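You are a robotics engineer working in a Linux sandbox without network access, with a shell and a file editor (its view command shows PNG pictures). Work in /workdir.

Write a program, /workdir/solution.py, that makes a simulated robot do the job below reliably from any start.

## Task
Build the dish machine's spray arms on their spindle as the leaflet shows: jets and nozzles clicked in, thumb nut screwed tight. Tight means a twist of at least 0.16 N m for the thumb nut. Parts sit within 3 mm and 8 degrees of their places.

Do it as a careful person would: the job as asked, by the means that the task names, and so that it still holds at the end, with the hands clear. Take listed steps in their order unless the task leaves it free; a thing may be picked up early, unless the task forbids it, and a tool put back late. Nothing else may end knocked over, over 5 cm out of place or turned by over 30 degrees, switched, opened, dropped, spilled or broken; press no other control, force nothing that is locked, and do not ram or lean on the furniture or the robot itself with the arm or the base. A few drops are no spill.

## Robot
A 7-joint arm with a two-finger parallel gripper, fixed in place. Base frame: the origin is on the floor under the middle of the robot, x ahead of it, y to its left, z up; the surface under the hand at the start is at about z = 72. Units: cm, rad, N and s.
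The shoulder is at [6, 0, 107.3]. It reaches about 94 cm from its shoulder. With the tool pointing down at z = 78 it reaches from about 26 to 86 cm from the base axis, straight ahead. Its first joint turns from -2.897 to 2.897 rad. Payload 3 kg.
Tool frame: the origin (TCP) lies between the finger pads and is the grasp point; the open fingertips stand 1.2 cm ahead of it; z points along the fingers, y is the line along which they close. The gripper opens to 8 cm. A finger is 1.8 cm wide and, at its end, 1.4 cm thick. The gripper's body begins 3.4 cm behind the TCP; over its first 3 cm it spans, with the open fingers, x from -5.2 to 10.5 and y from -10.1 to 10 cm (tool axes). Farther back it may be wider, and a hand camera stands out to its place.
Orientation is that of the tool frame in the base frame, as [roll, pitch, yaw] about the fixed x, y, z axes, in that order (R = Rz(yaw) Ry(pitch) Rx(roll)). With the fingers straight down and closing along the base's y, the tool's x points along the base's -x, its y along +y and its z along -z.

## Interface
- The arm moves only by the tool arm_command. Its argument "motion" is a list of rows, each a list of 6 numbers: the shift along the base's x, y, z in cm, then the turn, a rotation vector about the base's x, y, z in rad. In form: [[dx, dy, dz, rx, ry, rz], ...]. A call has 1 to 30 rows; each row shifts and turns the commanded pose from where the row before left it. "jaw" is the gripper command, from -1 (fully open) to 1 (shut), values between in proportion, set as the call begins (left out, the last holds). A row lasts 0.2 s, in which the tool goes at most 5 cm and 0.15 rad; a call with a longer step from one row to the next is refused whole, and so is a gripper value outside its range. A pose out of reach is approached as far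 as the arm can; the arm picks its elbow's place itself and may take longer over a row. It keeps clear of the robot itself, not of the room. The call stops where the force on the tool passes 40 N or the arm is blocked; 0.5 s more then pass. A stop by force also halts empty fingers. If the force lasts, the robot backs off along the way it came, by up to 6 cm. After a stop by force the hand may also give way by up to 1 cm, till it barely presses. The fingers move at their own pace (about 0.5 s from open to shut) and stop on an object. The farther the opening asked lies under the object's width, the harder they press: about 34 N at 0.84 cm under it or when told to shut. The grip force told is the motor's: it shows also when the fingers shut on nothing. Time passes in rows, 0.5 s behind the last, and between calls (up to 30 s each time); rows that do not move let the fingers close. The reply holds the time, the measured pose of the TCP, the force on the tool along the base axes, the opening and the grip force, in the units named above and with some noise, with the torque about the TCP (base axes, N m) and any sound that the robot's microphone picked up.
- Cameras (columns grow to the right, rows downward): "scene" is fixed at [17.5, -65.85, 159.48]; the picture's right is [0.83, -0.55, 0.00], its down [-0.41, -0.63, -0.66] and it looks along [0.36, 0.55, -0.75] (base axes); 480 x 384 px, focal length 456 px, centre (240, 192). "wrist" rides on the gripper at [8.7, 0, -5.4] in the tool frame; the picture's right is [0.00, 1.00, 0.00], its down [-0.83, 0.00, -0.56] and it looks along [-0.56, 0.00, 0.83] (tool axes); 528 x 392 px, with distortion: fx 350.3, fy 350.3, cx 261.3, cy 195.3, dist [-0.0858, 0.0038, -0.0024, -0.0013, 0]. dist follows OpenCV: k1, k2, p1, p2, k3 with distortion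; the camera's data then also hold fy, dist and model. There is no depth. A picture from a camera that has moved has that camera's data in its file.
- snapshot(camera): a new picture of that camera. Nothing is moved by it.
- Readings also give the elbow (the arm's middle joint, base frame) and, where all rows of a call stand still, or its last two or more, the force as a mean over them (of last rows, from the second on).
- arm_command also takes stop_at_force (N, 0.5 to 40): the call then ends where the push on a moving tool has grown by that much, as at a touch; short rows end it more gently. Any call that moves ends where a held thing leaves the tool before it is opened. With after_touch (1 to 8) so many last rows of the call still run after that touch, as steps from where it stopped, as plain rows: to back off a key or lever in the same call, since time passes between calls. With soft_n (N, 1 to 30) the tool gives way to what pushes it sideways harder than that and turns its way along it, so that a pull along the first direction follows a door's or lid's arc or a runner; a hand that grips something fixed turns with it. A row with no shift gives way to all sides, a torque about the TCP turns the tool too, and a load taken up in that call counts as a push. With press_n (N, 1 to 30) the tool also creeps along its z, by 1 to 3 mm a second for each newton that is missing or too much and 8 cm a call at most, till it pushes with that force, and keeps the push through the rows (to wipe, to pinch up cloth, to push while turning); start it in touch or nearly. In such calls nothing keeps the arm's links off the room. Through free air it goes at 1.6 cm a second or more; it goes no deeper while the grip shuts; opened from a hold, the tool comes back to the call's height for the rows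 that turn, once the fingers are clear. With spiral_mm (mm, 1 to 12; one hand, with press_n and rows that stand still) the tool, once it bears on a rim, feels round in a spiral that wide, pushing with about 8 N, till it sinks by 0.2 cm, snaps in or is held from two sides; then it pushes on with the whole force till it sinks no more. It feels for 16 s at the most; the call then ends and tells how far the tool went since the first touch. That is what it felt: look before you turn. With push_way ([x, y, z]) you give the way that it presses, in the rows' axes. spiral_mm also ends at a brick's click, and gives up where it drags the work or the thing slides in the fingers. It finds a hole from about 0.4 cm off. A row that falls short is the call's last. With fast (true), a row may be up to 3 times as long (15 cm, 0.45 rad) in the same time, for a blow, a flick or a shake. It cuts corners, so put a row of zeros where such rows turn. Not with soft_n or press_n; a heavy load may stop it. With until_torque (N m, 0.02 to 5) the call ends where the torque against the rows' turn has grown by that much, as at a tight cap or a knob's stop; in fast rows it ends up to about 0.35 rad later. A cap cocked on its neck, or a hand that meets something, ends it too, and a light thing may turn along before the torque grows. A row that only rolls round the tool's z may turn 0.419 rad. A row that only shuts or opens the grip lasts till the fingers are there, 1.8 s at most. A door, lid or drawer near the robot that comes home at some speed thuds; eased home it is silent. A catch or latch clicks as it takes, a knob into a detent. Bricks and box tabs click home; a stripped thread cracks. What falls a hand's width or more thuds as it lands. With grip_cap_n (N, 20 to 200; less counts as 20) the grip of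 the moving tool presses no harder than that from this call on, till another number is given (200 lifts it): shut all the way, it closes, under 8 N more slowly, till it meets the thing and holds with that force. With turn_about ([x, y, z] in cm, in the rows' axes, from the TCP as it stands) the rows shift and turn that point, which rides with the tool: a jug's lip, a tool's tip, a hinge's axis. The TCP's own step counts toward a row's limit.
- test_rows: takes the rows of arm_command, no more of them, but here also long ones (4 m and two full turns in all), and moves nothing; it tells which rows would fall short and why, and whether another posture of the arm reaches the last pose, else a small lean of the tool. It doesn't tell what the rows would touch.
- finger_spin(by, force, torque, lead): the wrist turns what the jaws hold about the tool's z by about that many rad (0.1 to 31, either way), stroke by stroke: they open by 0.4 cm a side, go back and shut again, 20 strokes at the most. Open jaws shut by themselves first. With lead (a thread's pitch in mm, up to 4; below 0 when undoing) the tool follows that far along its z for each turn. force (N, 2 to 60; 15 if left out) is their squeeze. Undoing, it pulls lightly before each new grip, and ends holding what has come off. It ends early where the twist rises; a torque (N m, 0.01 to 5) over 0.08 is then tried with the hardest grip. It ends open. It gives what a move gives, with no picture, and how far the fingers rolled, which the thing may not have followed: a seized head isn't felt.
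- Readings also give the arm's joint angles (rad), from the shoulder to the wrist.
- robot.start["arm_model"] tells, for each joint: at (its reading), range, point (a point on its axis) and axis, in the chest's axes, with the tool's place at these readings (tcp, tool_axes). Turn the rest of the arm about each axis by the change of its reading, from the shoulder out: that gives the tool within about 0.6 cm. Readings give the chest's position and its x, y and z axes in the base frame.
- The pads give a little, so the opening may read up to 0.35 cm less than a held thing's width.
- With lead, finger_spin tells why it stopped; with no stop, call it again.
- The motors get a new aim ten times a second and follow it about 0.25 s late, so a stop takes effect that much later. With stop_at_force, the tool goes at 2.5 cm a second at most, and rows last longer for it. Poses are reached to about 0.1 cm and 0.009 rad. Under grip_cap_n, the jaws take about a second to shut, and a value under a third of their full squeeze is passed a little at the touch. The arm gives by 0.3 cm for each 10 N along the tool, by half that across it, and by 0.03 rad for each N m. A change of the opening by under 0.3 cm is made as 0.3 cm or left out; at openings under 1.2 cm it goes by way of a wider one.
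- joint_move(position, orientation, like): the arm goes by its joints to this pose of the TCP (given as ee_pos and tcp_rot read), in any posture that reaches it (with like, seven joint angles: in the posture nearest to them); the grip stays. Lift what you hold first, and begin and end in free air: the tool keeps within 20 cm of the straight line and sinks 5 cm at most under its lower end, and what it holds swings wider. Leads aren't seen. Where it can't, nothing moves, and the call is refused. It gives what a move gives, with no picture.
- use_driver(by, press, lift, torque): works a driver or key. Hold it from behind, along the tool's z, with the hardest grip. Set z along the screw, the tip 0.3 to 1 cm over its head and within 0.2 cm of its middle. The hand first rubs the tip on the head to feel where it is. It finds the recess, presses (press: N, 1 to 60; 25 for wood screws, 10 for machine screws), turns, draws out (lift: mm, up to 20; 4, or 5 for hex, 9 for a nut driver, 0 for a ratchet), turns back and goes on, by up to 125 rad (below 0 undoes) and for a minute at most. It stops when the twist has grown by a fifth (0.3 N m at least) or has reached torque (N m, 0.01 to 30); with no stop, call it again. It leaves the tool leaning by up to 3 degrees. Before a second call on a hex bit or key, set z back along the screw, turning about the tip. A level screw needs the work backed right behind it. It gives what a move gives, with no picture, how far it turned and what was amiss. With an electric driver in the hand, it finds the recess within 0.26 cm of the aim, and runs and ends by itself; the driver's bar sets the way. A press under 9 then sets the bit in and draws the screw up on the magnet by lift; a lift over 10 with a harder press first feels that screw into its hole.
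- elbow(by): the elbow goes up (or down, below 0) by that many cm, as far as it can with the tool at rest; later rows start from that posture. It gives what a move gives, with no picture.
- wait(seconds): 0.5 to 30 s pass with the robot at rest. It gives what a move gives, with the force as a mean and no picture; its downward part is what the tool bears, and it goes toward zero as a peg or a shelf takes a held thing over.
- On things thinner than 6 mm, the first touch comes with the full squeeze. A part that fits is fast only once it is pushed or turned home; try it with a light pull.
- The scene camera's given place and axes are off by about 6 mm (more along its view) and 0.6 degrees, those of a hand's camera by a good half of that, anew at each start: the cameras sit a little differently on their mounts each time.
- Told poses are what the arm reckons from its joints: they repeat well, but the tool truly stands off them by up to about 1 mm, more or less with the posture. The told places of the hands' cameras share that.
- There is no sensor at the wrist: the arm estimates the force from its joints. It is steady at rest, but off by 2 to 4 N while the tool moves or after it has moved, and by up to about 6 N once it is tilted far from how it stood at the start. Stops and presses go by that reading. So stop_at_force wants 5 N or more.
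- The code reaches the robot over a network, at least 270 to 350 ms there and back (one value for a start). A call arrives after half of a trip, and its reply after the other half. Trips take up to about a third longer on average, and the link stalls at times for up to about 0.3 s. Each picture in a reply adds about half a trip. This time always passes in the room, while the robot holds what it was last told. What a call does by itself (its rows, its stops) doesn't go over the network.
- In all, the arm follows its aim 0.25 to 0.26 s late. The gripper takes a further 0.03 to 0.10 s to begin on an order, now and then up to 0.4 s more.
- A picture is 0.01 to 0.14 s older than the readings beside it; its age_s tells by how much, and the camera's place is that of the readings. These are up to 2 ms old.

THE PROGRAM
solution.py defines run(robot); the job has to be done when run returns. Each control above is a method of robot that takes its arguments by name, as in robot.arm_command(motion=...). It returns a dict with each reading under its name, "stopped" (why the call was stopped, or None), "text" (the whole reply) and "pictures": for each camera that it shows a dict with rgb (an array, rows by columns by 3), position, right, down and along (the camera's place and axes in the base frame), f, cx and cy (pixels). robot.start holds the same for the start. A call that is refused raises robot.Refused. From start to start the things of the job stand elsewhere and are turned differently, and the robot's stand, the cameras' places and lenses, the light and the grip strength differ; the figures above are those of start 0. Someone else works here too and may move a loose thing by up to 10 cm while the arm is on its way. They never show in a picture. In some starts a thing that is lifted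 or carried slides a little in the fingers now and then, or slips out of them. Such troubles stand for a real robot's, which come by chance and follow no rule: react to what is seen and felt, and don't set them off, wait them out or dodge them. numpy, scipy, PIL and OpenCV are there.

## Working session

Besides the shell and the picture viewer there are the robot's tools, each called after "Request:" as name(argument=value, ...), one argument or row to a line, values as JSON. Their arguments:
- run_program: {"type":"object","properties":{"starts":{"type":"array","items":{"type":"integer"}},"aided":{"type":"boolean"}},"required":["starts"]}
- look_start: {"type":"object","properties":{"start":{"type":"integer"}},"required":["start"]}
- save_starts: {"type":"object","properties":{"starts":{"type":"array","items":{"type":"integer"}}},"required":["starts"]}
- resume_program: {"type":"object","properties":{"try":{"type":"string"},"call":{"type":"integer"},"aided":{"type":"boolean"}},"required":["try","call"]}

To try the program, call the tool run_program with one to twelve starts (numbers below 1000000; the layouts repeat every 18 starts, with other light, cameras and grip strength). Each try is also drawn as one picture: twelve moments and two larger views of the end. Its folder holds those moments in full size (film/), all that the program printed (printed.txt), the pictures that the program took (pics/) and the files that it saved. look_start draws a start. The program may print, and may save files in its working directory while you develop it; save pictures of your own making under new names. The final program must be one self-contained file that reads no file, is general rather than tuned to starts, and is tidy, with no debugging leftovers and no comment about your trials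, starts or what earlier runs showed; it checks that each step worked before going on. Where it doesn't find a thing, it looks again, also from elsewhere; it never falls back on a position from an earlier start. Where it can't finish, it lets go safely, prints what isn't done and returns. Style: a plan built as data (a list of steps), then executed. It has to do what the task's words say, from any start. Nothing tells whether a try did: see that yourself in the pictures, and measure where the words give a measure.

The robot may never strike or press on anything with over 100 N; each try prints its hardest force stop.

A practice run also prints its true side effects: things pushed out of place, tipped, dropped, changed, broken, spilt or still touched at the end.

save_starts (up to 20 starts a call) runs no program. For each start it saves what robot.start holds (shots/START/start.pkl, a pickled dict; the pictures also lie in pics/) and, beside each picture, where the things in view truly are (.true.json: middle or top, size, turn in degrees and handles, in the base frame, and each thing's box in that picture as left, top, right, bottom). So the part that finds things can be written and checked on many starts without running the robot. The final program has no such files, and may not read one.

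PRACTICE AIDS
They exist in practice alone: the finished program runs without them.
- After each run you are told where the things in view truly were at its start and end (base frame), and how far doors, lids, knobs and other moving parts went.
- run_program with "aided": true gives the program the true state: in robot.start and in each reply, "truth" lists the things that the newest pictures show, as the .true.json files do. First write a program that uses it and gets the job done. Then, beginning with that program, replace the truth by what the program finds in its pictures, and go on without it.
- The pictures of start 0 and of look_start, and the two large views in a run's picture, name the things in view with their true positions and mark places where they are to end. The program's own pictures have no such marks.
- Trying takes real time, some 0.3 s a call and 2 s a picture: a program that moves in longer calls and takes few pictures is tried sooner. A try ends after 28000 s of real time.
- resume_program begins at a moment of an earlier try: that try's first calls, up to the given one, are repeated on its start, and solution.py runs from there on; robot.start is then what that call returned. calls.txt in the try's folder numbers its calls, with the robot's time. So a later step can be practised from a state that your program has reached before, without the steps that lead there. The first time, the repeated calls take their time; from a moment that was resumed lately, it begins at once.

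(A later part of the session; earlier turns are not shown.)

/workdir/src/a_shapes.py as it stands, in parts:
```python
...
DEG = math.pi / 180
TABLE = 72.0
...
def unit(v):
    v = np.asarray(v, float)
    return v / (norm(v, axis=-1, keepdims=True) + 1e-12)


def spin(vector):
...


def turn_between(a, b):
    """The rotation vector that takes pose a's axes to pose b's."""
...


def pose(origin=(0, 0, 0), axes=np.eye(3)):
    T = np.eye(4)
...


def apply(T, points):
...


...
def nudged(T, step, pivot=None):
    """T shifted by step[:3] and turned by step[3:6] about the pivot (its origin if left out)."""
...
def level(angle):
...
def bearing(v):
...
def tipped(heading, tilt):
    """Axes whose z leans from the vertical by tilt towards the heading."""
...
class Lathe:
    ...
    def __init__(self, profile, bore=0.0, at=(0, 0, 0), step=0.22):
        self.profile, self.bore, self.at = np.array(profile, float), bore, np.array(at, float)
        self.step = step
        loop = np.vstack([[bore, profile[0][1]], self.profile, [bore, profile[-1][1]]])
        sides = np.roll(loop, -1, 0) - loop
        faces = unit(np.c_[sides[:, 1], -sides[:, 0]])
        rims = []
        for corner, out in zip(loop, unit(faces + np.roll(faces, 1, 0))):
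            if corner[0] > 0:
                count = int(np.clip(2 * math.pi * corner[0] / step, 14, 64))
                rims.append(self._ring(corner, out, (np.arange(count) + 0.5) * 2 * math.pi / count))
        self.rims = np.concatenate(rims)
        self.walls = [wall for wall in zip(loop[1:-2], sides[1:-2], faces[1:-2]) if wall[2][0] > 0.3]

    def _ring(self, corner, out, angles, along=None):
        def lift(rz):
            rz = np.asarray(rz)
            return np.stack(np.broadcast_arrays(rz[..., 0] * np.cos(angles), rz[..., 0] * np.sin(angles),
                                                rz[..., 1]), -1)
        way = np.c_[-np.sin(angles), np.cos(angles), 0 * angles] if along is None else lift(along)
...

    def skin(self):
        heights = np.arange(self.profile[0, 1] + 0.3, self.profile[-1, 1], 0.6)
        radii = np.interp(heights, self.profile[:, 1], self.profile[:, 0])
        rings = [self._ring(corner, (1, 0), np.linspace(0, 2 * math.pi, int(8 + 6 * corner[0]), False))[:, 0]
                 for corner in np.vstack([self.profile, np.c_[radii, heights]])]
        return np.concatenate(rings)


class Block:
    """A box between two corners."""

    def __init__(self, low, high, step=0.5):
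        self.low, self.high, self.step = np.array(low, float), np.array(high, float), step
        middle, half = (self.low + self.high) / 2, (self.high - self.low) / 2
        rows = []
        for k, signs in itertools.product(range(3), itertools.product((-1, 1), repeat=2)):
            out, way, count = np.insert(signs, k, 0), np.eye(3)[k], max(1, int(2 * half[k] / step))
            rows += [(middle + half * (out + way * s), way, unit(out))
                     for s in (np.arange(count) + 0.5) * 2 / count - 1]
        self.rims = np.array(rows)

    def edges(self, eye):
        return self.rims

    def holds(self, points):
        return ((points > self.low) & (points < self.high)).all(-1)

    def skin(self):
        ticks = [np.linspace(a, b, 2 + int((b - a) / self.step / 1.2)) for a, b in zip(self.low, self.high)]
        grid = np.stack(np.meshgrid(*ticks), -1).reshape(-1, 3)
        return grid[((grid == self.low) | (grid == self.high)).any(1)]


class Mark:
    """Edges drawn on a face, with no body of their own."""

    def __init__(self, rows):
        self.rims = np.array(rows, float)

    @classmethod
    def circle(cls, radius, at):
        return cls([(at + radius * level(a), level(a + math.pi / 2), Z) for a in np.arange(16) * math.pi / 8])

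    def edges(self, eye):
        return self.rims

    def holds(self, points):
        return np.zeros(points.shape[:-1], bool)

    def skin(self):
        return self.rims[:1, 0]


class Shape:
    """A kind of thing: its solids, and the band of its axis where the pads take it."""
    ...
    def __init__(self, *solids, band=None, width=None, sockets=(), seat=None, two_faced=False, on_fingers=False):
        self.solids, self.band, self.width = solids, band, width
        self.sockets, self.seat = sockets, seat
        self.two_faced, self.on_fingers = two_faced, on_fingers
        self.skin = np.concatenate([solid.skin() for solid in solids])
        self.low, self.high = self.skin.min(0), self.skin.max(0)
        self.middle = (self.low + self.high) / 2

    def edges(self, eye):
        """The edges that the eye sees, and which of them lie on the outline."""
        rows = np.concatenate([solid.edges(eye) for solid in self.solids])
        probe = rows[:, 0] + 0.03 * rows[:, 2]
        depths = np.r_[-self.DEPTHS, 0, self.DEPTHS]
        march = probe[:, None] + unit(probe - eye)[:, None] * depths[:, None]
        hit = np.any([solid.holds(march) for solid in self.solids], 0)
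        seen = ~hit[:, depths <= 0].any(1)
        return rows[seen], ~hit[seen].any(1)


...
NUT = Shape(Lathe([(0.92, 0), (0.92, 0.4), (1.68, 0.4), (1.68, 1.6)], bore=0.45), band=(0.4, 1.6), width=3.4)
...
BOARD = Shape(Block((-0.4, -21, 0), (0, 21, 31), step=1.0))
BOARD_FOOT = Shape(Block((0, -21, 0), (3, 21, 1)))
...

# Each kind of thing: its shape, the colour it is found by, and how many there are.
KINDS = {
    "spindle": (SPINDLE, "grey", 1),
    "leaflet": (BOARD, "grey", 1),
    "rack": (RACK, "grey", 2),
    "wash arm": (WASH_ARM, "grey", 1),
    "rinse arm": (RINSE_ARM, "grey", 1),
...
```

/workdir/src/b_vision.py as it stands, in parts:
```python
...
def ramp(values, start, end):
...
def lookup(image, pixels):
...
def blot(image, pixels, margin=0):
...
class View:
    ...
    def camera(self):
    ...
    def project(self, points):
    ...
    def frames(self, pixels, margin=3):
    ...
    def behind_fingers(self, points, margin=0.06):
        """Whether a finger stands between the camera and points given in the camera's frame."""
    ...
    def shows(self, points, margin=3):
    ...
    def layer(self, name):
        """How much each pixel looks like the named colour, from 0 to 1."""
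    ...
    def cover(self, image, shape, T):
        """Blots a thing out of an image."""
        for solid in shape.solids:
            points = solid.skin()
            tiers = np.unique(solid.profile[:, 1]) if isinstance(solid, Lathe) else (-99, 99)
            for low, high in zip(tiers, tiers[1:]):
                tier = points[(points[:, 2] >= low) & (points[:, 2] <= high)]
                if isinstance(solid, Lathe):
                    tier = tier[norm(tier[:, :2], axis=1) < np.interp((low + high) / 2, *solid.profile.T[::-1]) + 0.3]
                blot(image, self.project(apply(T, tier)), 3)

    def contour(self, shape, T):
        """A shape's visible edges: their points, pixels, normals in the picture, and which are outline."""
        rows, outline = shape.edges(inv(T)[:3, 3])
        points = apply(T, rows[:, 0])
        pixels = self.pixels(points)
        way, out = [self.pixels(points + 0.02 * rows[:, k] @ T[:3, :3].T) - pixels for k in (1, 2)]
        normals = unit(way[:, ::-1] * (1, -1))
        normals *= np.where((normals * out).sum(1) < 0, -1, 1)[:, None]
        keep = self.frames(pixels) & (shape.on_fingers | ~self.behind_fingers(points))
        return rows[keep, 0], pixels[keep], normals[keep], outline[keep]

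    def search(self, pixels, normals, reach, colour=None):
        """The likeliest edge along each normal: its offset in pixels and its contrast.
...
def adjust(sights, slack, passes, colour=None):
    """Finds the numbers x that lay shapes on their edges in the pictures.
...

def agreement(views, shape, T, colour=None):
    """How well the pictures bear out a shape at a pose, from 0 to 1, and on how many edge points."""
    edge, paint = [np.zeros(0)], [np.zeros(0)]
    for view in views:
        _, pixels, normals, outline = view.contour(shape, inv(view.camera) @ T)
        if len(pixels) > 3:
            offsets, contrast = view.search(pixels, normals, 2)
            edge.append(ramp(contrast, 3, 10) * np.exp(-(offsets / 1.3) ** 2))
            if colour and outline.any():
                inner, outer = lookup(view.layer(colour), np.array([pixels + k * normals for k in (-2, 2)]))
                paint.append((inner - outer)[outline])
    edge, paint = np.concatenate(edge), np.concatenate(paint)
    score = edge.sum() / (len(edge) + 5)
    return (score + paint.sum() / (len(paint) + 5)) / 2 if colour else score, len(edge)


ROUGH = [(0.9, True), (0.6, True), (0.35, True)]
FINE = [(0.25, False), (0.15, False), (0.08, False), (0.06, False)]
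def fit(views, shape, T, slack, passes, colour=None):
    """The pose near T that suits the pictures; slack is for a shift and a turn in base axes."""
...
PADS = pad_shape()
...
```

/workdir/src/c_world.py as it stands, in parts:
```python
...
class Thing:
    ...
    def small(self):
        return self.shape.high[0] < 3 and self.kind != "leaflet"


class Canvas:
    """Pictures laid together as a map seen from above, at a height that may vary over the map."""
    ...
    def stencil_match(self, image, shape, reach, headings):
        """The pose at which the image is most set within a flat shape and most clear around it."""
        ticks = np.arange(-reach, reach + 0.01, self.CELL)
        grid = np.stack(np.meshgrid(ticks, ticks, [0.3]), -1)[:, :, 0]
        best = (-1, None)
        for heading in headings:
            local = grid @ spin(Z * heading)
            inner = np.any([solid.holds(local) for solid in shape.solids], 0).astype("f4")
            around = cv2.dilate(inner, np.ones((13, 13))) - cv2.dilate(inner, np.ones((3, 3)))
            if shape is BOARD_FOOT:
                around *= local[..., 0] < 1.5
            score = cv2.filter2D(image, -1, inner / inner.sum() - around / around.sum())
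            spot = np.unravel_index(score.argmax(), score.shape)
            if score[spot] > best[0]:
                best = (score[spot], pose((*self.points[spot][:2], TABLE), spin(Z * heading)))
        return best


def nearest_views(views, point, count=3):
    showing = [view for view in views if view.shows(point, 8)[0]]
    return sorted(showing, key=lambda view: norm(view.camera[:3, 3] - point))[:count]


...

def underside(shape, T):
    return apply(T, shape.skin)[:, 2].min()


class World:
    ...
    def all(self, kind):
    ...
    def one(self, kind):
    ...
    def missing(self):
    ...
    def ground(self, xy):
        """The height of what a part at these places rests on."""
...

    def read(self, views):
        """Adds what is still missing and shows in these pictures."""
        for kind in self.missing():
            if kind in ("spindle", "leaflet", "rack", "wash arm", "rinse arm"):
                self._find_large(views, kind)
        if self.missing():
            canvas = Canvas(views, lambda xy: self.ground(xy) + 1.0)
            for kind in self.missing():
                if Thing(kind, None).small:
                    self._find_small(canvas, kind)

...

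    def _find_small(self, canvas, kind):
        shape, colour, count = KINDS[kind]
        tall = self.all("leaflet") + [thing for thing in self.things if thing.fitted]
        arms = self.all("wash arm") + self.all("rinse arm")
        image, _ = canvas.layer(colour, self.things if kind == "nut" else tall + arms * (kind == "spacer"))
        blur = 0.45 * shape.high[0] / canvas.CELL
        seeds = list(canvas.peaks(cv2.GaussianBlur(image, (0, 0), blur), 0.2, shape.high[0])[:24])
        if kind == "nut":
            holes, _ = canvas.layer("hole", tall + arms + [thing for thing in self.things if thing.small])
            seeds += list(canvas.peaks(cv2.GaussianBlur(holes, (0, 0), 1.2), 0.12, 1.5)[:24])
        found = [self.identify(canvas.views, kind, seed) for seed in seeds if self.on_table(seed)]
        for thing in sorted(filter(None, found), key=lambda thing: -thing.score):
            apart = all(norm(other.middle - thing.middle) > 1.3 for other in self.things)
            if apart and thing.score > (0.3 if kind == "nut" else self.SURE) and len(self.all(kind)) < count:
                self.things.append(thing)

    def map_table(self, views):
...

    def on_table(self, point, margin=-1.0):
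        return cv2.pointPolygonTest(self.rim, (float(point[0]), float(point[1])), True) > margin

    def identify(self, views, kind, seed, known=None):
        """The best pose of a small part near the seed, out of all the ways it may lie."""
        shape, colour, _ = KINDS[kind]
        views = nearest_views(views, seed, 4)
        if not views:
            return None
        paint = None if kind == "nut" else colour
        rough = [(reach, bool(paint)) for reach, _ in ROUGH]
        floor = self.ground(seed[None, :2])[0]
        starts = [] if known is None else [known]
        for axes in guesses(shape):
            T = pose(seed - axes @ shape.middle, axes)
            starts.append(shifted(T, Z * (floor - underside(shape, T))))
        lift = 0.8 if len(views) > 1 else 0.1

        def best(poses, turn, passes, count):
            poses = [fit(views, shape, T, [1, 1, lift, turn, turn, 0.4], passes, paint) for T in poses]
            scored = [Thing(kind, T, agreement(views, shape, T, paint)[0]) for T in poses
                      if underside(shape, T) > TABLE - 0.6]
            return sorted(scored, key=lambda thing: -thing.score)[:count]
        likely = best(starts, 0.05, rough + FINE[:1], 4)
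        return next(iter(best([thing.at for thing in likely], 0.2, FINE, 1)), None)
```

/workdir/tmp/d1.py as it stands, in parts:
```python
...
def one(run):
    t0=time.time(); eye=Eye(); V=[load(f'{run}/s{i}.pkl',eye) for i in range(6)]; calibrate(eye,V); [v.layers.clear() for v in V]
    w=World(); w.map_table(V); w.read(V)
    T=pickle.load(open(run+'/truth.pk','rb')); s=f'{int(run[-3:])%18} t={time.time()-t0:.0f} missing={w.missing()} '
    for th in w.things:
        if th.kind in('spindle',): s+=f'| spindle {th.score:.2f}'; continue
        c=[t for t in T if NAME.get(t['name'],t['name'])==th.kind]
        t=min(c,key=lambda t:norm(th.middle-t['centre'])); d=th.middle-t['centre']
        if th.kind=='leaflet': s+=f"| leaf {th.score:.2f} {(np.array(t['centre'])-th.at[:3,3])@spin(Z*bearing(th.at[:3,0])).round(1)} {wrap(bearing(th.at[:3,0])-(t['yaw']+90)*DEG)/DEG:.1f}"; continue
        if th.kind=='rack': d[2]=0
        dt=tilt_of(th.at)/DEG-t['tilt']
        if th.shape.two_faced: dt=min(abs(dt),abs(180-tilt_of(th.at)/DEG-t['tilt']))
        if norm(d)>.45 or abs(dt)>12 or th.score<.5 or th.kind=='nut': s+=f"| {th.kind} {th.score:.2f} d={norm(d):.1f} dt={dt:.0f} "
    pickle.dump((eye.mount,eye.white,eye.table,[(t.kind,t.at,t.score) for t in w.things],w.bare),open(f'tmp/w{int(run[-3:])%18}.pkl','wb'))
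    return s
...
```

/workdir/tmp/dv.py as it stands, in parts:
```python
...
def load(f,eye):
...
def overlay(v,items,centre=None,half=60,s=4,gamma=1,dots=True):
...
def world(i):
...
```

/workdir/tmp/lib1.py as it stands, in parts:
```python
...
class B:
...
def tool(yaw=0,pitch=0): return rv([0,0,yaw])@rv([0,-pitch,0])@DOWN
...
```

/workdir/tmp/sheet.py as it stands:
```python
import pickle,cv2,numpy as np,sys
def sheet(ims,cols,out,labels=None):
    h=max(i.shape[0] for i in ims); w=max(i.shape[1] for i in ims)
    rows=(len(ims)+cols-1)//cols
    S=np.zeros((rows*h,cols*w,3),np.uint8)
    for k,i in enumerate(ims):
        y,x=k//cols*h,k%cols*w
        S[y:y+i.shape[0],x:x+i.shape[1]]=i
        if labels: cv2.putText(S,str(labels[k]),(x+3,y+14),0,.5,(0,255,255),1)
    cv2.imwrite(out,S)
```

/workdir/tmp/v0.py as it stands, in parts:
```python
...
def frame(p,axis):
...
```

View /workdir/tmp/a.png

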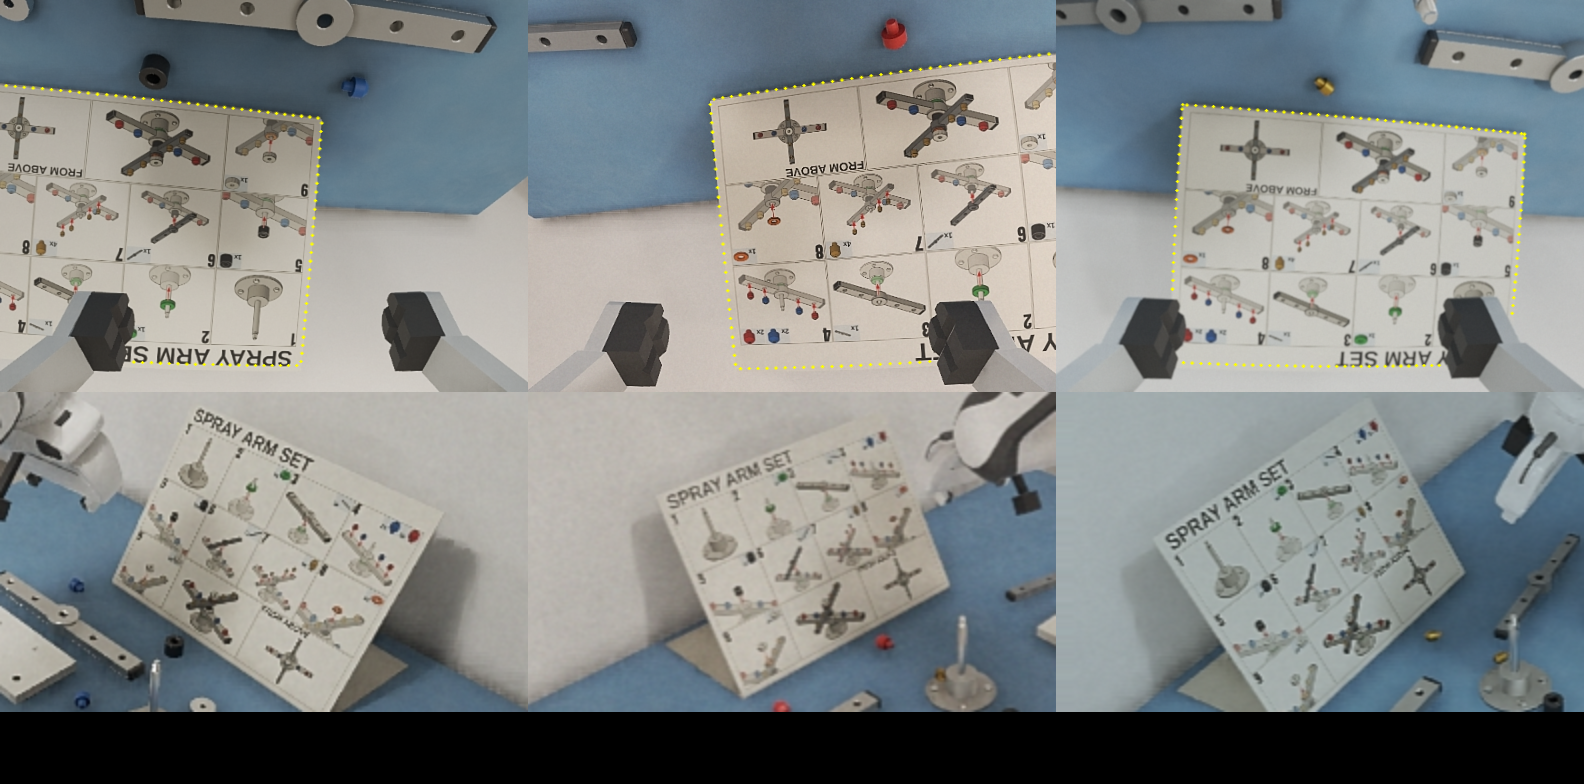

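```bash
cd /workdir && python3 - <<'E'
s=open('src/a_shapes.py').read()
a=s.index('class Block:'); b=s.index('class Mark:')
s=s[:a]+'''class Block:
    """A box between two corners, given in a frame of its own."""

    def __init__(self, low, high, step=0.5, frame=np.eye(4)):
        self.low, self.high, self.frame = np.array(low, float), np.array(high, float), frame
        middle, half = (self.low + self.high) / 2, (self.high - self.low) / 2
        rows = []
        for k, signs in itertools.product(range(3), itertools.product((-1, 1), repeat=2)):
            out, way, count = np.insert(signs, k, 0), np.eye(3)[k], max(1, int(2 * half[k] / step))
            rows += [(middle + half * (out + way * s), way, unit(out))
                     for s in (np.arange(count) + 0.5) * 2 / count - 1]
        self.rims = np.array(rows) @ frame[:3, :3].T + np.outer((1, 0, 0), frame[:3, 3])
        ticks = [np.linspace(a, b, 2 + int((b - a) / step / 1.2)) for a, b in zip(self.low, self.high)]
        grid = np.stack(np.meshgrid(*ticks), -1).reshape(-1, 3)
        self.skin = apply(frame, grid[((grid == self.low) | (grid == self.high)).any(1)])
        self.lumps = [self.skin]

    def edges(self, eye):
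        return self.rims

    def holds(self, points):
        local = (points - self.frame[:3, 3]) @ self.frame[:3, :3]
        return ((local > self.low) & (local < self.high)).all(-1)


'''+s[b:]
s=s.replace('''        self.rims = np.array(rows, float)

    @classmethod''','''        self.rims = np.array(rows, float)
        self.skin, self.lumps = self.rims[:1, 0], []

    @classmethod''').replace('''
    def skin(self):
        return self.rims[:1, 0]
''','')
a=s.index('    def skin(self):\n        heights'); b=s.index('class Block:')
s=s[:a].rstrip()+'\n\n\n'+s[b:]
s=s.replace('''if wall[2][0] > 0.3]
''','''if wall[2][0] > 0.3]
        around = np.linspace(0, 2 * math.pi, int(10 + 7 * self.profile[:, 0].max()), endpoint=False)
        self.lumps = [np.concatenate([self._ring(start + share * side, face, around)[:, 0]
                                      for share in np.linspace(0, 1, 2 + int(norm(side) / 0.7))])
                      for start, side, face in self.walls]
        self.skin = np.concatenate(self.lumps)
''')
s=s.replace("solid.skin() for","solid.skin for")
s=s.replace('''        self.middle = (self.low + self.high) / 2

''','''        self.middle = (self.low + self.high) / 2
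        self.reach = norm(self.skin - self.middle, axis=1).max()

    def holds(self, points):
        return np.any([solid.holds(points) for solid in self.solids], 0)

''').replace("hit = np.any([solid.holds(march) for solid in self.solids], 0)","hit = self.holds(march)")
a=s.index('BOARD = '); b=s.index('# Each kind')
s=s[:a]+'''LEAFLET = Shape(Block((0, -21, 0), (0.3, 21, 29.7), 1.0, pose((0, 0, 0.45), spin(Y * 30.5 * DEG))),
                Block((0.3, -21, 0), (19.3, 21, 0.4), 1.5))
LEAFLET_FOOT = Shape(Block((0, -21, 0), (3, 21, 1)))

'''+s[b:].replace('(BOARD,','(LEAFLET,')
open('src/a_shapes.py','w').write(s)

s=open('src/b_vision.py').read()
a=s.index('        for solid in shape.solids:\n            points = solid.skin()'); b=s.index('    def contour(')
s=s[:a]+'''        for solid in shape.solids:
            for lump in solid.lumps:
                blot(image, self.project(apply(T, lump)), 3)

'''+s[b:]
a=s.index('def agreement('); b=s.index('ROUGH = [')
s=s[:a]+'''def edge_score(views, shape, T):
    """The share of a shape's edges that the pictures show, from 0 to 1."""
    found = []
    for view in views:
        _, pixels, normals, _ = view.contour(shape, inv(view.camera) @ T)
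        if len(pixels) > 3:
            offsets, contrast = view.search(pixels, normals, 2)
            found.extend(ramp(contrast, 3, 10) * np.exp(-(offsets / 1.3) ** 2))
    return sum(found) / (len(found) + 5)


def paint_score(views, shape, T, colour):
    """How well a shape's silhouette and the patch of its colour cover each other, from 0 to 1."""
    ticks = np.linspace(-1.15, 1.15, 28) * shape.reach
    grid = np.stack(np.meshgrid(ticks, ticks), -1).reshape(-1, 2)
    grid, both, either = grid[norm(grid, axis=1) < ticks[-1]], 0, 1
    for view in views:
        local = inv(view.camera) @ T
        middle = apply(local, shape.middle)
        sideways = unit(np.cross(middle, Y))
        points = middle + grid @ np.array([sideways, unit(np.cross(middle, sideways))])
        pixels = view.pixels(points)
        seen = view.frames(pixels) & ~view.behind_fingers(points)
        inside = shape.holds(apply(inv(local), points[:, None] + unit(points)[:, None] * ticks[2:-2, None])).any(1)
        paint = lookup(view.layer(colour), pixels)
        both, either = both + (inside * paint)[seen].sum(), either + np.maximum(inside, paint)[seen].sum()
    return both / either


def bore_score(views, T):
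    """How clearly the nut shows a dark hole in a plain face, from 0 to 1."""
    scores, around = [], np.array([level(k * math.pi / 8) for k in range(16)])
    for view in views:
        facing = unit(apply(inv(T), view.camera[:3, 3]))[2]
        if abs(facing) > 0.4:
            hole, face = [lookup(view.light, view.project(apply(T, radius * around + Z * height)))
                          for radius, height in ([(0.2, 1.6), (1.1, 1.6)] if facing > 0 else [(0.2, 0), (1.35, 0.4)])]
            scores.append(ramp(np.median(face) - hole.mean(), 0.05, 0.3) * ramp(face.std(), 0.25, 0.1))
    return sum(scores) / (len(scores) + 0.3)


def agreement(views, shape, T, colour):
    """How well the pictures bear out a shape at a pose, from 0 to 1."""
    edges = edge_score(views, shape, T)
    if shape is NUT:
        return 0.75 * edges + 0.25 * bore_score(views, T)
    return edges if colour == "grey" else (edges + paint_score(views, shape, T, colour)) / 2


'''+s[b:]
s+='''

def true_up(eye, views, things):
    """Refines the camera's turn on its mount, and large things that lie on the table, together."""
    start = eye.mount

    def placed(k, x):
        return nudged(things[k].at, np.r_[x[7 + 3 * k:9 + 3 * k], x[6], 0, 0, x[9 + 3 * k]])
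    sights = [(view, PADS, lambda x: inv(nudged(start, x, np.zeros(3)))) for view in views[:4]]
    sights += [(view, thing.shape, lambda x, k=k, view=view:
                inv(view.tool @ nudged(start, x, np.zeros(3))) @ placed(k, x))
               for k, thing in enumerate(things) for view in views if view.shows(thing.middle)[0]]
    x = adjust(sights, [0.1] * 3 + [0.003] * 3 + [0.08] + [0.5, 0.5, 0.05] * len(things), FINE[:3])
    eye.mount = nudged(start, x, np.zeros(3))
    for k, thing in enumerate(things):
        thing.at = placed(k, x)
'''
open('src/b_vision.py','w').write(s)

s=open('src/c_world.py').read()
s=s.replace('''self.shape.high[0] < 3 and self.kind != "leaflet"''','self.shape.reach < 3')
s=s.replace('''            inner = np.any([solid.holds(local) for solid in shape.solids], 0).astype("f4")
''','''            inner = shape.holds(local).astype("f4")
''').replace('''            if shape is BOARD_FOOT:
                around *= local[..., 0] < 1.5
''','''            if shape is LEAFLET_FOOT:
                around *= (local[..., 0] < 1.5) * np.where(abs(local[..., 1]) > shape.high[1], 5, 1)
''')
a=s.index('def nearest_views'); b=s.index('def underside')
s=s[:a]+'''def nearest_views(views, point, count=4):
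    """The pictures that show a small thing at this point whole, nearest first."""
    spread = point + 1.3 * np.array([X, -X, Y, -Y])
    showing = [view for view in views if view.shows(spread).all()]
    return sorted(showing, key=lambda view: norm(view.camera[:3, 3] - point))[:count]


def guesses(shape):
    """The ways in which a small part may have come to rest."""
    tilts = (0, 40, 90) if shape.two_faced else (0, 45, 90, 135, 180)
    return [tipped(k * math.pi / 4, tilt * DEG) for tilt in tilts for k in range(8 if tilt % 180 else 1)]


'''+s[b:]
a=s.index('    def read(self'); b=s.index('    def _find_small')
s=s[:a]+'''    def read(self, views, small=True):
        """Adds what is still missing and shows in these pictures."""
        for kind in self.missing():
            if KINDS[kind][0].reach > 3:
                self._find_large(views, kind)
        kinds = [kind for kind in self.missing() if KINDS[kind][0].reach < 3]
        if small and kinds:
            canvas = Canvas(views, lambda xy: self.ground(xy) + 1.0)
            for kind in kinds:
                self._find_small(canvas, kind)

    def _find_large(self, views, kind):
        shape, colour, count = KINDS[kind]
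        flat, top, headings = shape, shape.seat or shape.high[2], np.arange(0, 180, 4) * DEG
        if kind == "spindle":
            top, headings = 0.5, [0]
        elif kind == "leaflet":
            if not self.all("spindle"):
                return
            flat, top = LEAFLET_FOOT, 0.5
            headings = bearing(self.one("spindle").middle) + np.arange(-60, 61, 3) * DEG
        canvas = Canvas(views, TABLE + top)
        while len(self.all(kind)) < count:
            image, _ = canvas.layer(colour, [thing for thing in self.things if not thing.small])
            score, at = canvas.stencil_match(image, flat, math.ceil(flat.high[:2].max()) + 4, headings)
            at = fit(views, shape, at, [1, 1, 0.05, 0.002, 0.002, 0.1], ROUGH[:2] + FINE, colour)
            thing = Thing(kind, at, edge_score(views, shape, at))
            if score < 0.45 or thing.score < 0.4:
                return
            self.things.append(thing)

'''+s[b:]
s=s.replace("for seed in seeds if self.on_table(seed)]","for seed in seeds if self.on_table(seed, 1.0)]").replace("def on_table(self, point, margin=-1.0)","def on_table(self, point, margin)")
s=s.replace("views = nearest_views(views, seed, 4)","views = nearest_views(views, seed)").replace("agreement(views, shape, T, paint)[0]","agreement(views, shape, T, colour)")
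open('src/c_world.py','w').write(s)
s=open('tmp/d1.py').read()
s=s.replace("w.map_table(V); w.read(V)","w.map_table(V); w.read(V,False); true_up(eye,V,[t for t in w.things if t.kind!='leaflet']); w.read(V); c=pickle.load(open('tmp/cams.pkl','rb'))[run]")
s=s.replace("missing={w.missing()} '","missing={w.missing()} cam{(turn_between(c,eye.mount)*1000).round()}'")
s=s.replace("s+=f'| spindle {th.score:.2f}'; continue","continue").replace("@spin(Z*bearing(th.at[:3,0])).round(1)}","@spin(Z*bearing(th.at[:3,0]))[:,0]:.1f}")
open('tmp/d1.py','w').write(s)
E
export OMP_NUM_THREADS=1 OPENBLAS_NUM_THREADS=1; time python3 tmp/d1.py
```

```text
0 t=31 missing=[] cam[-0.  0.  2.]| leaf 0.78 10.0 -0.2| nut 0.78 d=0.4 dt=-178 
1 t=29 missing=[] cam[-1. -1.  1.]| leaf 0.79 9.9 0.2| nut 0.77 d=0.1 dt=-2 
2 t=26 missing=[] cam[-1. -0.  1.]| leaf 0.73 9.5 0.3| washer 0.84 d=0.8 dt=2 | nut 0.78 d=0.2 dt=1 
3 t=31 missing=[] cam[-1. -1.  1.]| leaf 0.80 9.9 0.1| nut 0.75 d=0.1 dt=1 
4 t=34 missing=[] cam[-1.  0.  0.]| leaf 0.75 9.8 0.3| nut 0.75 d=0.1 dt=1 
5 t=29 missing=[] cam[ 0.  0. -0.]| leaf 0.75 10.1 -0.7| nut 0.74 d=0.2 dt=1 
6 t=33 missing=[] cam[ 0.  1. -0.]| leaf 0.88 10.0 0.2| nut 0.78 d=0.1 dt=1 
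7 t=32 missing=[] cam[-0.  1. -2.]| leaf 0.75 9.8 0.1| nut 0.74 d=0.1 dt=1 
8 t=34 missing=[] cam[-1. -1. -0.]| leaf 0.77 9.6 -0.5| nut 0.81 d=0.1 dt=0 
9 t=26 missing=[] cam[ 0. -1.  0.]| leaf 0.82 9.5 0.4| nut 0.79 d=0.1 dt=1 
10 t=28 missing=[] cam[-0. -1.  0.]| leaf 0.84 9.7 -0.1| nut 0.45 d=0.3 dt=4 
11 t=26 missing=[] cam[-1.  1.  0.]| leaf 0.85 9.9 0.1| nozzle 0.49 d=0.3 dt=0 | nut 0.83 d=0.2 dt=1 
12 t=30 missing=[] cam[-1.  1. -0.]| leaf 0.78 9.7 0.2| nut 0.75 d=0.1 dt=1 
13 t=30 missing=[] cam[0. 1. 0.]| leaf 0.83 9.5 0.2| nut 0.77 d=0.1 dt=0 
14 t=28 missing=[] cam[-0. -1.  1.]| leaf 0.75 9.7 0.1| nut 0.78 d=0.1 dt=1 
15 t=31 missing=[] cam[-1. -1.  2.]| leaf 0.70 9.7 -0.4| nut 0.81 d=0.3 dt=1 
16 t=24 missing=[] cam[0. 0. 1.]| leaf 0.73 9.6 0.0| washer 0.82 d=0.7 dt=2 | nut 0.75 d=0.1 dt=0 
17 t=30 missing=[] cam[-0.  1. -2.]| leaf 0.79 9.5 -0.0| nut 0.80 d=0.2 dt=1 
real	4m33.474s
user	8m49.244s
sys	0m0.436s
```

```bash
cd /workdir
cp tmp/lib1.py solution.py && cat >> solution.py <<'E'
def run(robot):
    import sys; sys.stdout=open("log.txt","w",buffering=1)
    b=B(robot); print(robot.start['arm_model'])
    L=[]
    def go(p,R):
        b.go(p,R,z=1); print('   q',b.last['joint angles'],b.last['elbow']); L.append((np.array(p),R,b.last['joint angles']))
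    def test(ps):
        p0,R0=b.p,b.R; rows=[]
        for p,R in ps:
            rows.append([float(x) for x in np.r_[np.array(p)-p0,Rot.from_matrix(R@R0.T).as_rotvec()]]); p0,R0=np.array(p),R
        r=robot.test_rows(motion=rows); print('TEST',{k:v for k,v in r.items() if k!='pictures'})
    test([([60,0,100],tool(0,0))])
    test([([60,0,100],tool(0,0)),([100,0,100],tool(0,0)),([60,0,100],tool(170*D,0))])
    go([60,0,100],tool(0,0))
    for y in (60,120,150,180,200): go([60,0,100],tool(y*D,0))
    for y in (120,60,0,-60,-120,-150,-170): go([60,0,100],tool(y*D,0))
    go([60,0,100],tool(-135*D,-40*D)); go([60,0,95],tool(-135*D,-75*D)); go([72,0,95],tool(-135*D,-75*D)); go([72,0,95],tool(-160*D,-75*D));go([66,0,95],tool(-90*D,-75*D))
    go([60,0,100],tool(-60*D,0)); go([60,0,100],tool(0,0)); go([60,0,100],tool(60*D,0));go([60,0,95],tool(135*D,-75*D)); go([60,0,95],tool(160*D,-75*D)); go([72,0,95],tool(90*D,-75*D))
    go([60,0,100],tool(60*D,0)); go([60,0,100],tool(0,0)); go([40,20,80],tool(0,0)); go([40,20,80],tool(100*D,15*D));go([40,20,80],tool(170*D,15*D))
    pickle.dump((robot.start,L),open('q.pkl','wb'))
E
```

```text
(no output)
```

Request:
run_program(
  starts=[0],
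  aided=true,
)

```text
start 0: the program ran to its end; ended at 76 s after 31 calls; force stops 0; side effects: none; picture: runs/010_start0/film.png
truly, at the start (base frame, cm): arm bearing middle [52.3, 11.9, 72.5], turned 104.0 degrees; wash arm middle [76.1, 16.5, 73.2], turned -74.0 degrees; arm spacer middle [71.1, -13.4, 73.4], turned 20.0 degrees; rinse arm middle [79.2, -28.4, 73.0], turned -82.0 degrees; thrust washer middle [65.8, -40.5, 74.8], turned -92.0 degrees; red jet middle [59.2, -0.4, 73.0], turned 99.0 degrees; blue jet middle [69.6, -17.7, 73.0], turned -134.0 degrees; blue jet middle [51.2, -6.9, 73.0], turned 3.0 degrees; red jet middle [37.7, 20.1, 73.0], turned 179.0 degrees; rinse nozzle middle [82.7, -10.7, 72.7], turned -169.0 degrees; rinse nozzle middle [51.7, -25.4, 72.7], turned 150.0 degrees; rinse nozzle middle [55.8, -46.4, 72.7], turned 25.0 degrees; rinse nozzle middle [69.4, -48.0, 72.7], turned 120.0 degrees; thumb nut middle [86.5, -31.5, 72.8], turned -93.0 degrees; jet rack middle [60.8, 21.8, 73.2], turned -97.0 degrees
truly, at the end (base frame, cm): arm bearing middle [52.3, 11.9, 72.5], turned 104.0 degrees; wash arm middle [76.1, 16.5, 73.2], turned -74.0 degrees; arm spacer middle [71.1, -13.4, 73.4], turned 20.0 degrees; rinse arm middle [79.2, -28.4, 73.0], turned -82.0 degrees; thrust washer middle [65.8, -40.5, 74.8], turned -92.0 degrees; red jet middle [59.2, -0.4, 73.0], turned 99.0 degrees; blue jet middle [69.6, -17.7, 73.0], turned -134.0 degrees; blue jet middle [51.2, -6.9, 73.0], turned 3.0 degrees; red jet middle [37.7, 20.1, 73.0], turned 179.0 degrees; rinse nozzle middle [82.7, -10.7, 72.7], turned -169.0 degrees; rinse nozzle middle [51.7, -25.4, 72.7], turned 150.0 degrees; rinse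 nozzle middle [55.8, -46.4, 72.7], turned 25.0 degrees; rinse nozzle middle [69.4, -48.0, 72.7], turned 120.0 degrees; thumb nut middle [86.5, -31.5, 72.8], turned -93.0 degrees; jet rack middle [60.8, 21.8, 73.2], turned -97.0 degrees
```

```bash
cd /workdir && cut -c1-900 runs/010_start0/log.txt | sed -E 's/ F \[.*\] gap.* t [0-9.]+//' | awk '/^go/{printf "%s", $0; next}{print}'
```

```text
{'at': [0.61697, -0.4194, 0.00838, 2.4644, 0.00297, 1.09572, 0.62343], 'range': [[-2.86234, 2.86234], [-1.72788, 1.72788], [-2.86234, 2.86234], [0.10472, 3.03687], [-2.86234, 2.86234], [-0.57596, 3.12414], [-3.64774, 2.07694]], 'point': [[6.0, 0.0, 0.0], [6.0, 0.0, 0.0], [-4.49, -7.44, 28.86], [1.61, -3.03, 32.22], [32.4, 19.12, 22.02], [32.4, 19.12, 22.02], [39.56, 24.26, 11.33]], 'axis': [[0.0, 0.0, 1.0], [-0.5785, 0.8157, 0.0], [-0.3321, -0.2355, 0.9134], [-0.5848, 0.8112, -0.0034], [0.7226, 0.5189, -0.4567], [-0.5836, 0.812, -0.0007], [0.001, -0.0002, -1.0]], 'slides': [False, False, False, False, False, False, False], 'tcp': [39.57, 24.26, 1.33], 'tool_axes': [[-1.0, 0.0003, -0.001], [0.0003, 1.0, -0.0002], [0.001, -0.0002, -1.0]]}
TEST {'stopped': None, 'text': 'every row is in reach', 'every row is in reach': '', 'truth': [{'name': 'arm bearing', 'centre': [52.3, 11.9, 72.5], 'size': [3.6, 3.6, 1.0], 'yaw': 104.0, 'tilt': 0, 'foot_top_z': [72.0, 73.0]}, {'name': 'wash arm', 'centre': [76.1, 16.5, 73.2], 'size': [31.6, 4.8, 2.4], 'yaw': -74.0, 'tilt': 0, 'foot_top_z': [72.0, 74.4]}, {'name': 'arm spacer', 'centre': [71.1, -13.4, 73.4], 'size': [2.8, 2.8, 2.2], 'yaw': 20.0, 'tilt': 90, 'foot_top_z': [71.4, 75.3]}, {'name': 'rinse arm', 'centre': [79.2, -28.4, 73.0], 'size': [27.6, 3.6, 2.0], 'yaw': -82.0, 'tilt': 0, 'foot_top_z': [72.0, 74.0]}, {'name': 'thrust washer', 'centre':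 [65.8, -40.5, 74.8], 'size': [3.0, 3.0, 0.4], 'yaw': -92.0, 'tilt': 0, 'foot_top_z': [74.6, 75.0]}, {'name': 'red jet', 'centre': [59.2, -0.4, 73.0], 'size': [2.1, 2.1, 2.6], 'yaw': 99.0, 'tilt': 90, 'foot_top_z': [71.8, 74.3]}, {'name': '
TEST {'stopped': None, 'text': 'would fall short: row 2, 3 (row 2: the arm is stretched; short by 14.5 cm and 0.0 rad; another posture of the arm reaches the last pose)', 'would fall short': 'row 2, 3 (row 2: the arm is stretched; short by 14.5 cm and 0.0 rad; another posture of the arm reaches the last pose)', 'truth': [{'name': 'arm bearing', 'centre': [52.3, 11.9, 72.5], 'size': [3.6, 3.6, 1.0], 'yaw': 104.0, 'tilt': 0, 'foot_top_z': [72.0, 73.0]}, {'name': 'wash arm', 'centre': [76.1, 16.5, 73.2], 'size': [31.6, 4.8, 2.4], 'yaw': -74.0, 'tilt': 0, 'foot_top_z': [72.0, 74.4]}, {'name': 'arm spacer', 'centre': [71.1, -13.4, 73.4], 'size': [2.8, 2.8, 2.2], 'yaw': 20.0, 'tilt': 90, 'foot_top_z': [71.4, 75.3]}, {'name': 'rinse arm', 'centre': [79.2, -28.4, 73.0], 'size': [27.6, 3.6, 2.0], 'yaw': -82.0, 'tilt': 0, 'foot_top_z': [72.0, 74.0]}, {'name': 'thrust washer', 'centre': [65.8, -40.
go [ 60.   0. 100.] err [-0.05 -0.08  0.  ] [-1. -0.  1.]     q [0.346, 0.063, -0.351, 2.19, 0.028, 0.894, -0.021] [16.11, 0.6, 138.39]
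go [ 60.   0. 100.] err [-0.04 -0.06  0.03] [-2.  0.  3.]     q [0.298, 0.061, -0.302, 2.189, 0.023, 0.895, -1.068] [16.12, 0.48, 138.4]
go [ 60.   0. 100.] err [ 0.01 -0.01 -0.04] [-4.  2.  0.]     q [0.253, 0.063, -0.255, 2.189, 0.017, 0.895, -2.105] [16.21, 0.51, 138.29]
go [ 60.   0. 100.] err [-0.01 -0.06 -0.02] [-4.  0. -3.]     q [0.23, 0.061, -0.232, 2.189, 0.014, 0.894, -2.625] [16.12, 0.39, 138.3]
go [ 60.   0. 100.] err [-0.01 -0.08 -0.04] [-4. -2. -3.]     q [0.208, 0.061, -0.209, 2.19, 0.012, 0.89, -3.149] [16.11, 0.42, 138.4]
go [ 60.   0. 100.] err [-0.02 -0.02 -0.05] [-3. -1. -3.]     q [0.194, 0.059, -0.195, 2.192, 0.012, 0.888, -3.496] [16.11, 0.42, 138.4]
go [ 60.   0. 100.] err [ 0.   -0.05 -0.01] [-0.  0.  1.]     q [0.215, 0.061, -0.218, 2.189, 0.017, 0.894, -2.11] [16.1, 0.4, 138.31]
go [ 60.   0. 100.] err [-0.01 -0.07 -0.01] [ 1. -2.  1.]     q [0.232, 0.061, -0.236, 2.19, 0.019, 0.892, -1.065] [16.1, 0.4, 138.39]
go [ 60.   0. 100.] err [ 0.01 -0.03 -0.03] [ 0. -3. -2.]     q [0.251, 0.061, -0.255, 2.192, 0.019, 0.888, -0.012] [16.09, 0.52, 138.41]
go [ 60.   0. 100.] err [ 0.02 -0.01 -0.05] [1. 2. 2.]     q [0.271, 0.065, -0.274, 2.187, 0.024, 0.895, 1.028] [16.21, 0.49, 138.3]
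go [ 60.   0. 100.] err [ 0.02 -0.05 -0.02] [ 1.  1. -0.]     q [0.291, 0.063, -0.295, 2.189, 0.024, 0.894, 2.075] [16.21, 0.49, 138.3]
go [ 60.   0. 100.] err [ 0.02 -0.09 -0.04] [-3.  2.  1.]     q [1.347, 1.243, -1.731, 2.086, 1.204, 1.543, 1.855] [20.5, 26.91, 118.81]
go [ 60.   0. 100.] err [-0.03 -0.06  0.03] [-1. -2. 61.]  ['out of reach, approached as far as the arm can: row 3 (row 3: joint 2, 7 at its end (1 is at the shoulder); short by 0.0 cm and 0.07 rad)']   q [1.216, 1.724, -1.944, 2.07, 1.531, 1.967, 2.072] [24.22, 27.0, 105.41]
go [ 60.   0. 100.] err [-0.08 -0.07  0.02] [-32. -30.  45.]     q [1.361, 1.299, -1.772, 2.409, 1.913, 1.688, 1.248] [20.09, 27.69, 117.4]
go [60.  0. 95.] err [ 0.   -0.08  0.05] [-39. -42.  17.]     q [1.175, 1.035, -1.442, 2.548, 2.433, 1.852, 0.869] [24.29, 22.41, 122.5]
go [72.  0. 95.] err [-0.05 -0.02  0.  ] [-40. -39.  19.]     q [0.963, 1.121, -1.314, 2.159, 2.512, 1.712, 1.002] [29.28, 19.61, 119.19]
go [72.  0. 95.] err [-0.04 -0.01  0.04] [-53. -19.  18.]     q [1.168, 1.002, -1.281, 2.244, 2.751, 1.168, 1.018] [24.19, 22.61, 122.28]
go [66.  0. 95.] err [-0.08 -0.12  0.03] [ -2. -59.  13.]     q [0.613, 1.239, -1.326, 1.782, 2.021, 2.405, 0.668] [35.62, 10.99, 115.69]
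go [ 60.   0. 100.] err [-0.1  -0.06 -0.02] [ 3.  3. 65.]     q [1.302, 1.449, -1.813, 2.077, 1.344, 1.724, 0.176] [22.0, 27.89, 113.09]
go [ 60.   0. 100.] err [-0.1  -0.05 -0.04] [ 4.  2. 60.]     q [1.325, 1.358, -1.777, 2.082, 1.285, 1.646, -0.85] [21.29, 27.59, 115.59]
go [ 60.   0. 100.] err [-0.07 -0.02 -0.05] [-4.  3. 62.]     q [1.346, 1.272, -1.744, 2.086, 1.222, 1.567, -1.876] [20.6, 27.22, 117.99]
go [60.  0. 95.] err [-0.13 -0.11 -0.01] [-43.  39.  18.]     q [1.67, 1.454, -1.19, 2.496, 1.054, -0.084, -2.464] [10.5, 32.28, 107.99]
go [60.  0. 95.] err [-0.07 -0.04  0.02] [ -53.   25. -170.]  ['out of reach, approached as far as the arm can: row 3 (row 3: joint 6 at its end (1 is at the shoulder); short by 0.0 cm and 0.07 rad)']   q [1.517, 1.232, -1.208, 2.646, 0.408, -0.567, -2.096] [15.39, 30.32, 115.0]
go [72.  0. 95.] err [-0.16 -0.07  0.06] [   5.   61. -170.]     q [1.061, 1.456, -1.326, 1.381, 0.075, 1.419, -1.45] [28.4, 23.71, 108.9]
go [ 60.   0. 100.] err [-0.11 -0.08 -0.05] [ 96. 150.  11.]     q [1.239, 0.62, -1.435, 2.019, 0.7, 1.311, -1.564] [19.99, 15.6, 132.4]
go [ 60.   0. 100.] err [-0.1  -0.03  0.  ] [177.  -3.  13.]     q [1.34, 0.771, -1.588, 2.114, 0.991, 1.311, -0.698] [18.98, 19.41, 130.12]
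go [40. 20. 80.] err [-0.13 -0.11  0.04] [177.  -4.  14.]     q [1.997, 0.85, -1.276, 2.628, 1.592, 0.906, -0.595] [2.71, 26.28, 126.29]
go [40. 20. 80.] err [-0.09 -0.08 -0.03] [-24. 169.  61.]     q [1.813, 0.798, -1.251, 2.538, 1.381, 1.1, -2.32] [7.69, 25.61, 127.51]
go [40. 20. 80.] err [-0.15 -0.07  0.01] [-163.   33.   59.]     q [1.838, 0.833, -1.203, 2.438, 1.0, 1.063, -3.185] [6.67, 26.51, 126.41]
```

```bash
cd /workdir
cat > tmp/d4.py <<'E'
exec(open('tmp/dv.py').read())
ims=[]
for i in (0,2,6,13):
    w,V,T=world(i)
    for r in w.all('rack'):
        g=np.stack(np.meshgrid(np.arange(-11,11,.056),np.arange(6.5,-6.5,-.056),[2.3]),-1)[:,:,0]; P=apply(r.at,g)
        v=min([v for v in V if v.shows(r.middle,30)[0]],key=lambda v:norm((v.camera[:3,3]-r.middle)[:2]))
        im=lookup(v.rgb,v.project(P))[:,:,::-1].astype('f4'); m=np.median(im); ims.append(np.clip((im-m)*2.5+170,0,255).astype('u1'))
    print([ (t['name'],apply(inv(r.at),np.array(t['centre'])).round(1)) for t in T if 'washer' in t['name'] for r in w.all('rack') if norm(r.middle-t['centre'])<10])
sheet(ims,4,'tmp/a.png')
E
python3 tmp/d4.py
```

```text
[('thrust washer', array([-4. , -3. ,  2.9]))]
[('thrust washer', array([-3.8, -2.9,  2.9]))]
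[('thrust washer', array([-4.1, -2.8,  2.9]))]
[('thrust washer', array([-3.9, -2.7,  2.9]))]
```

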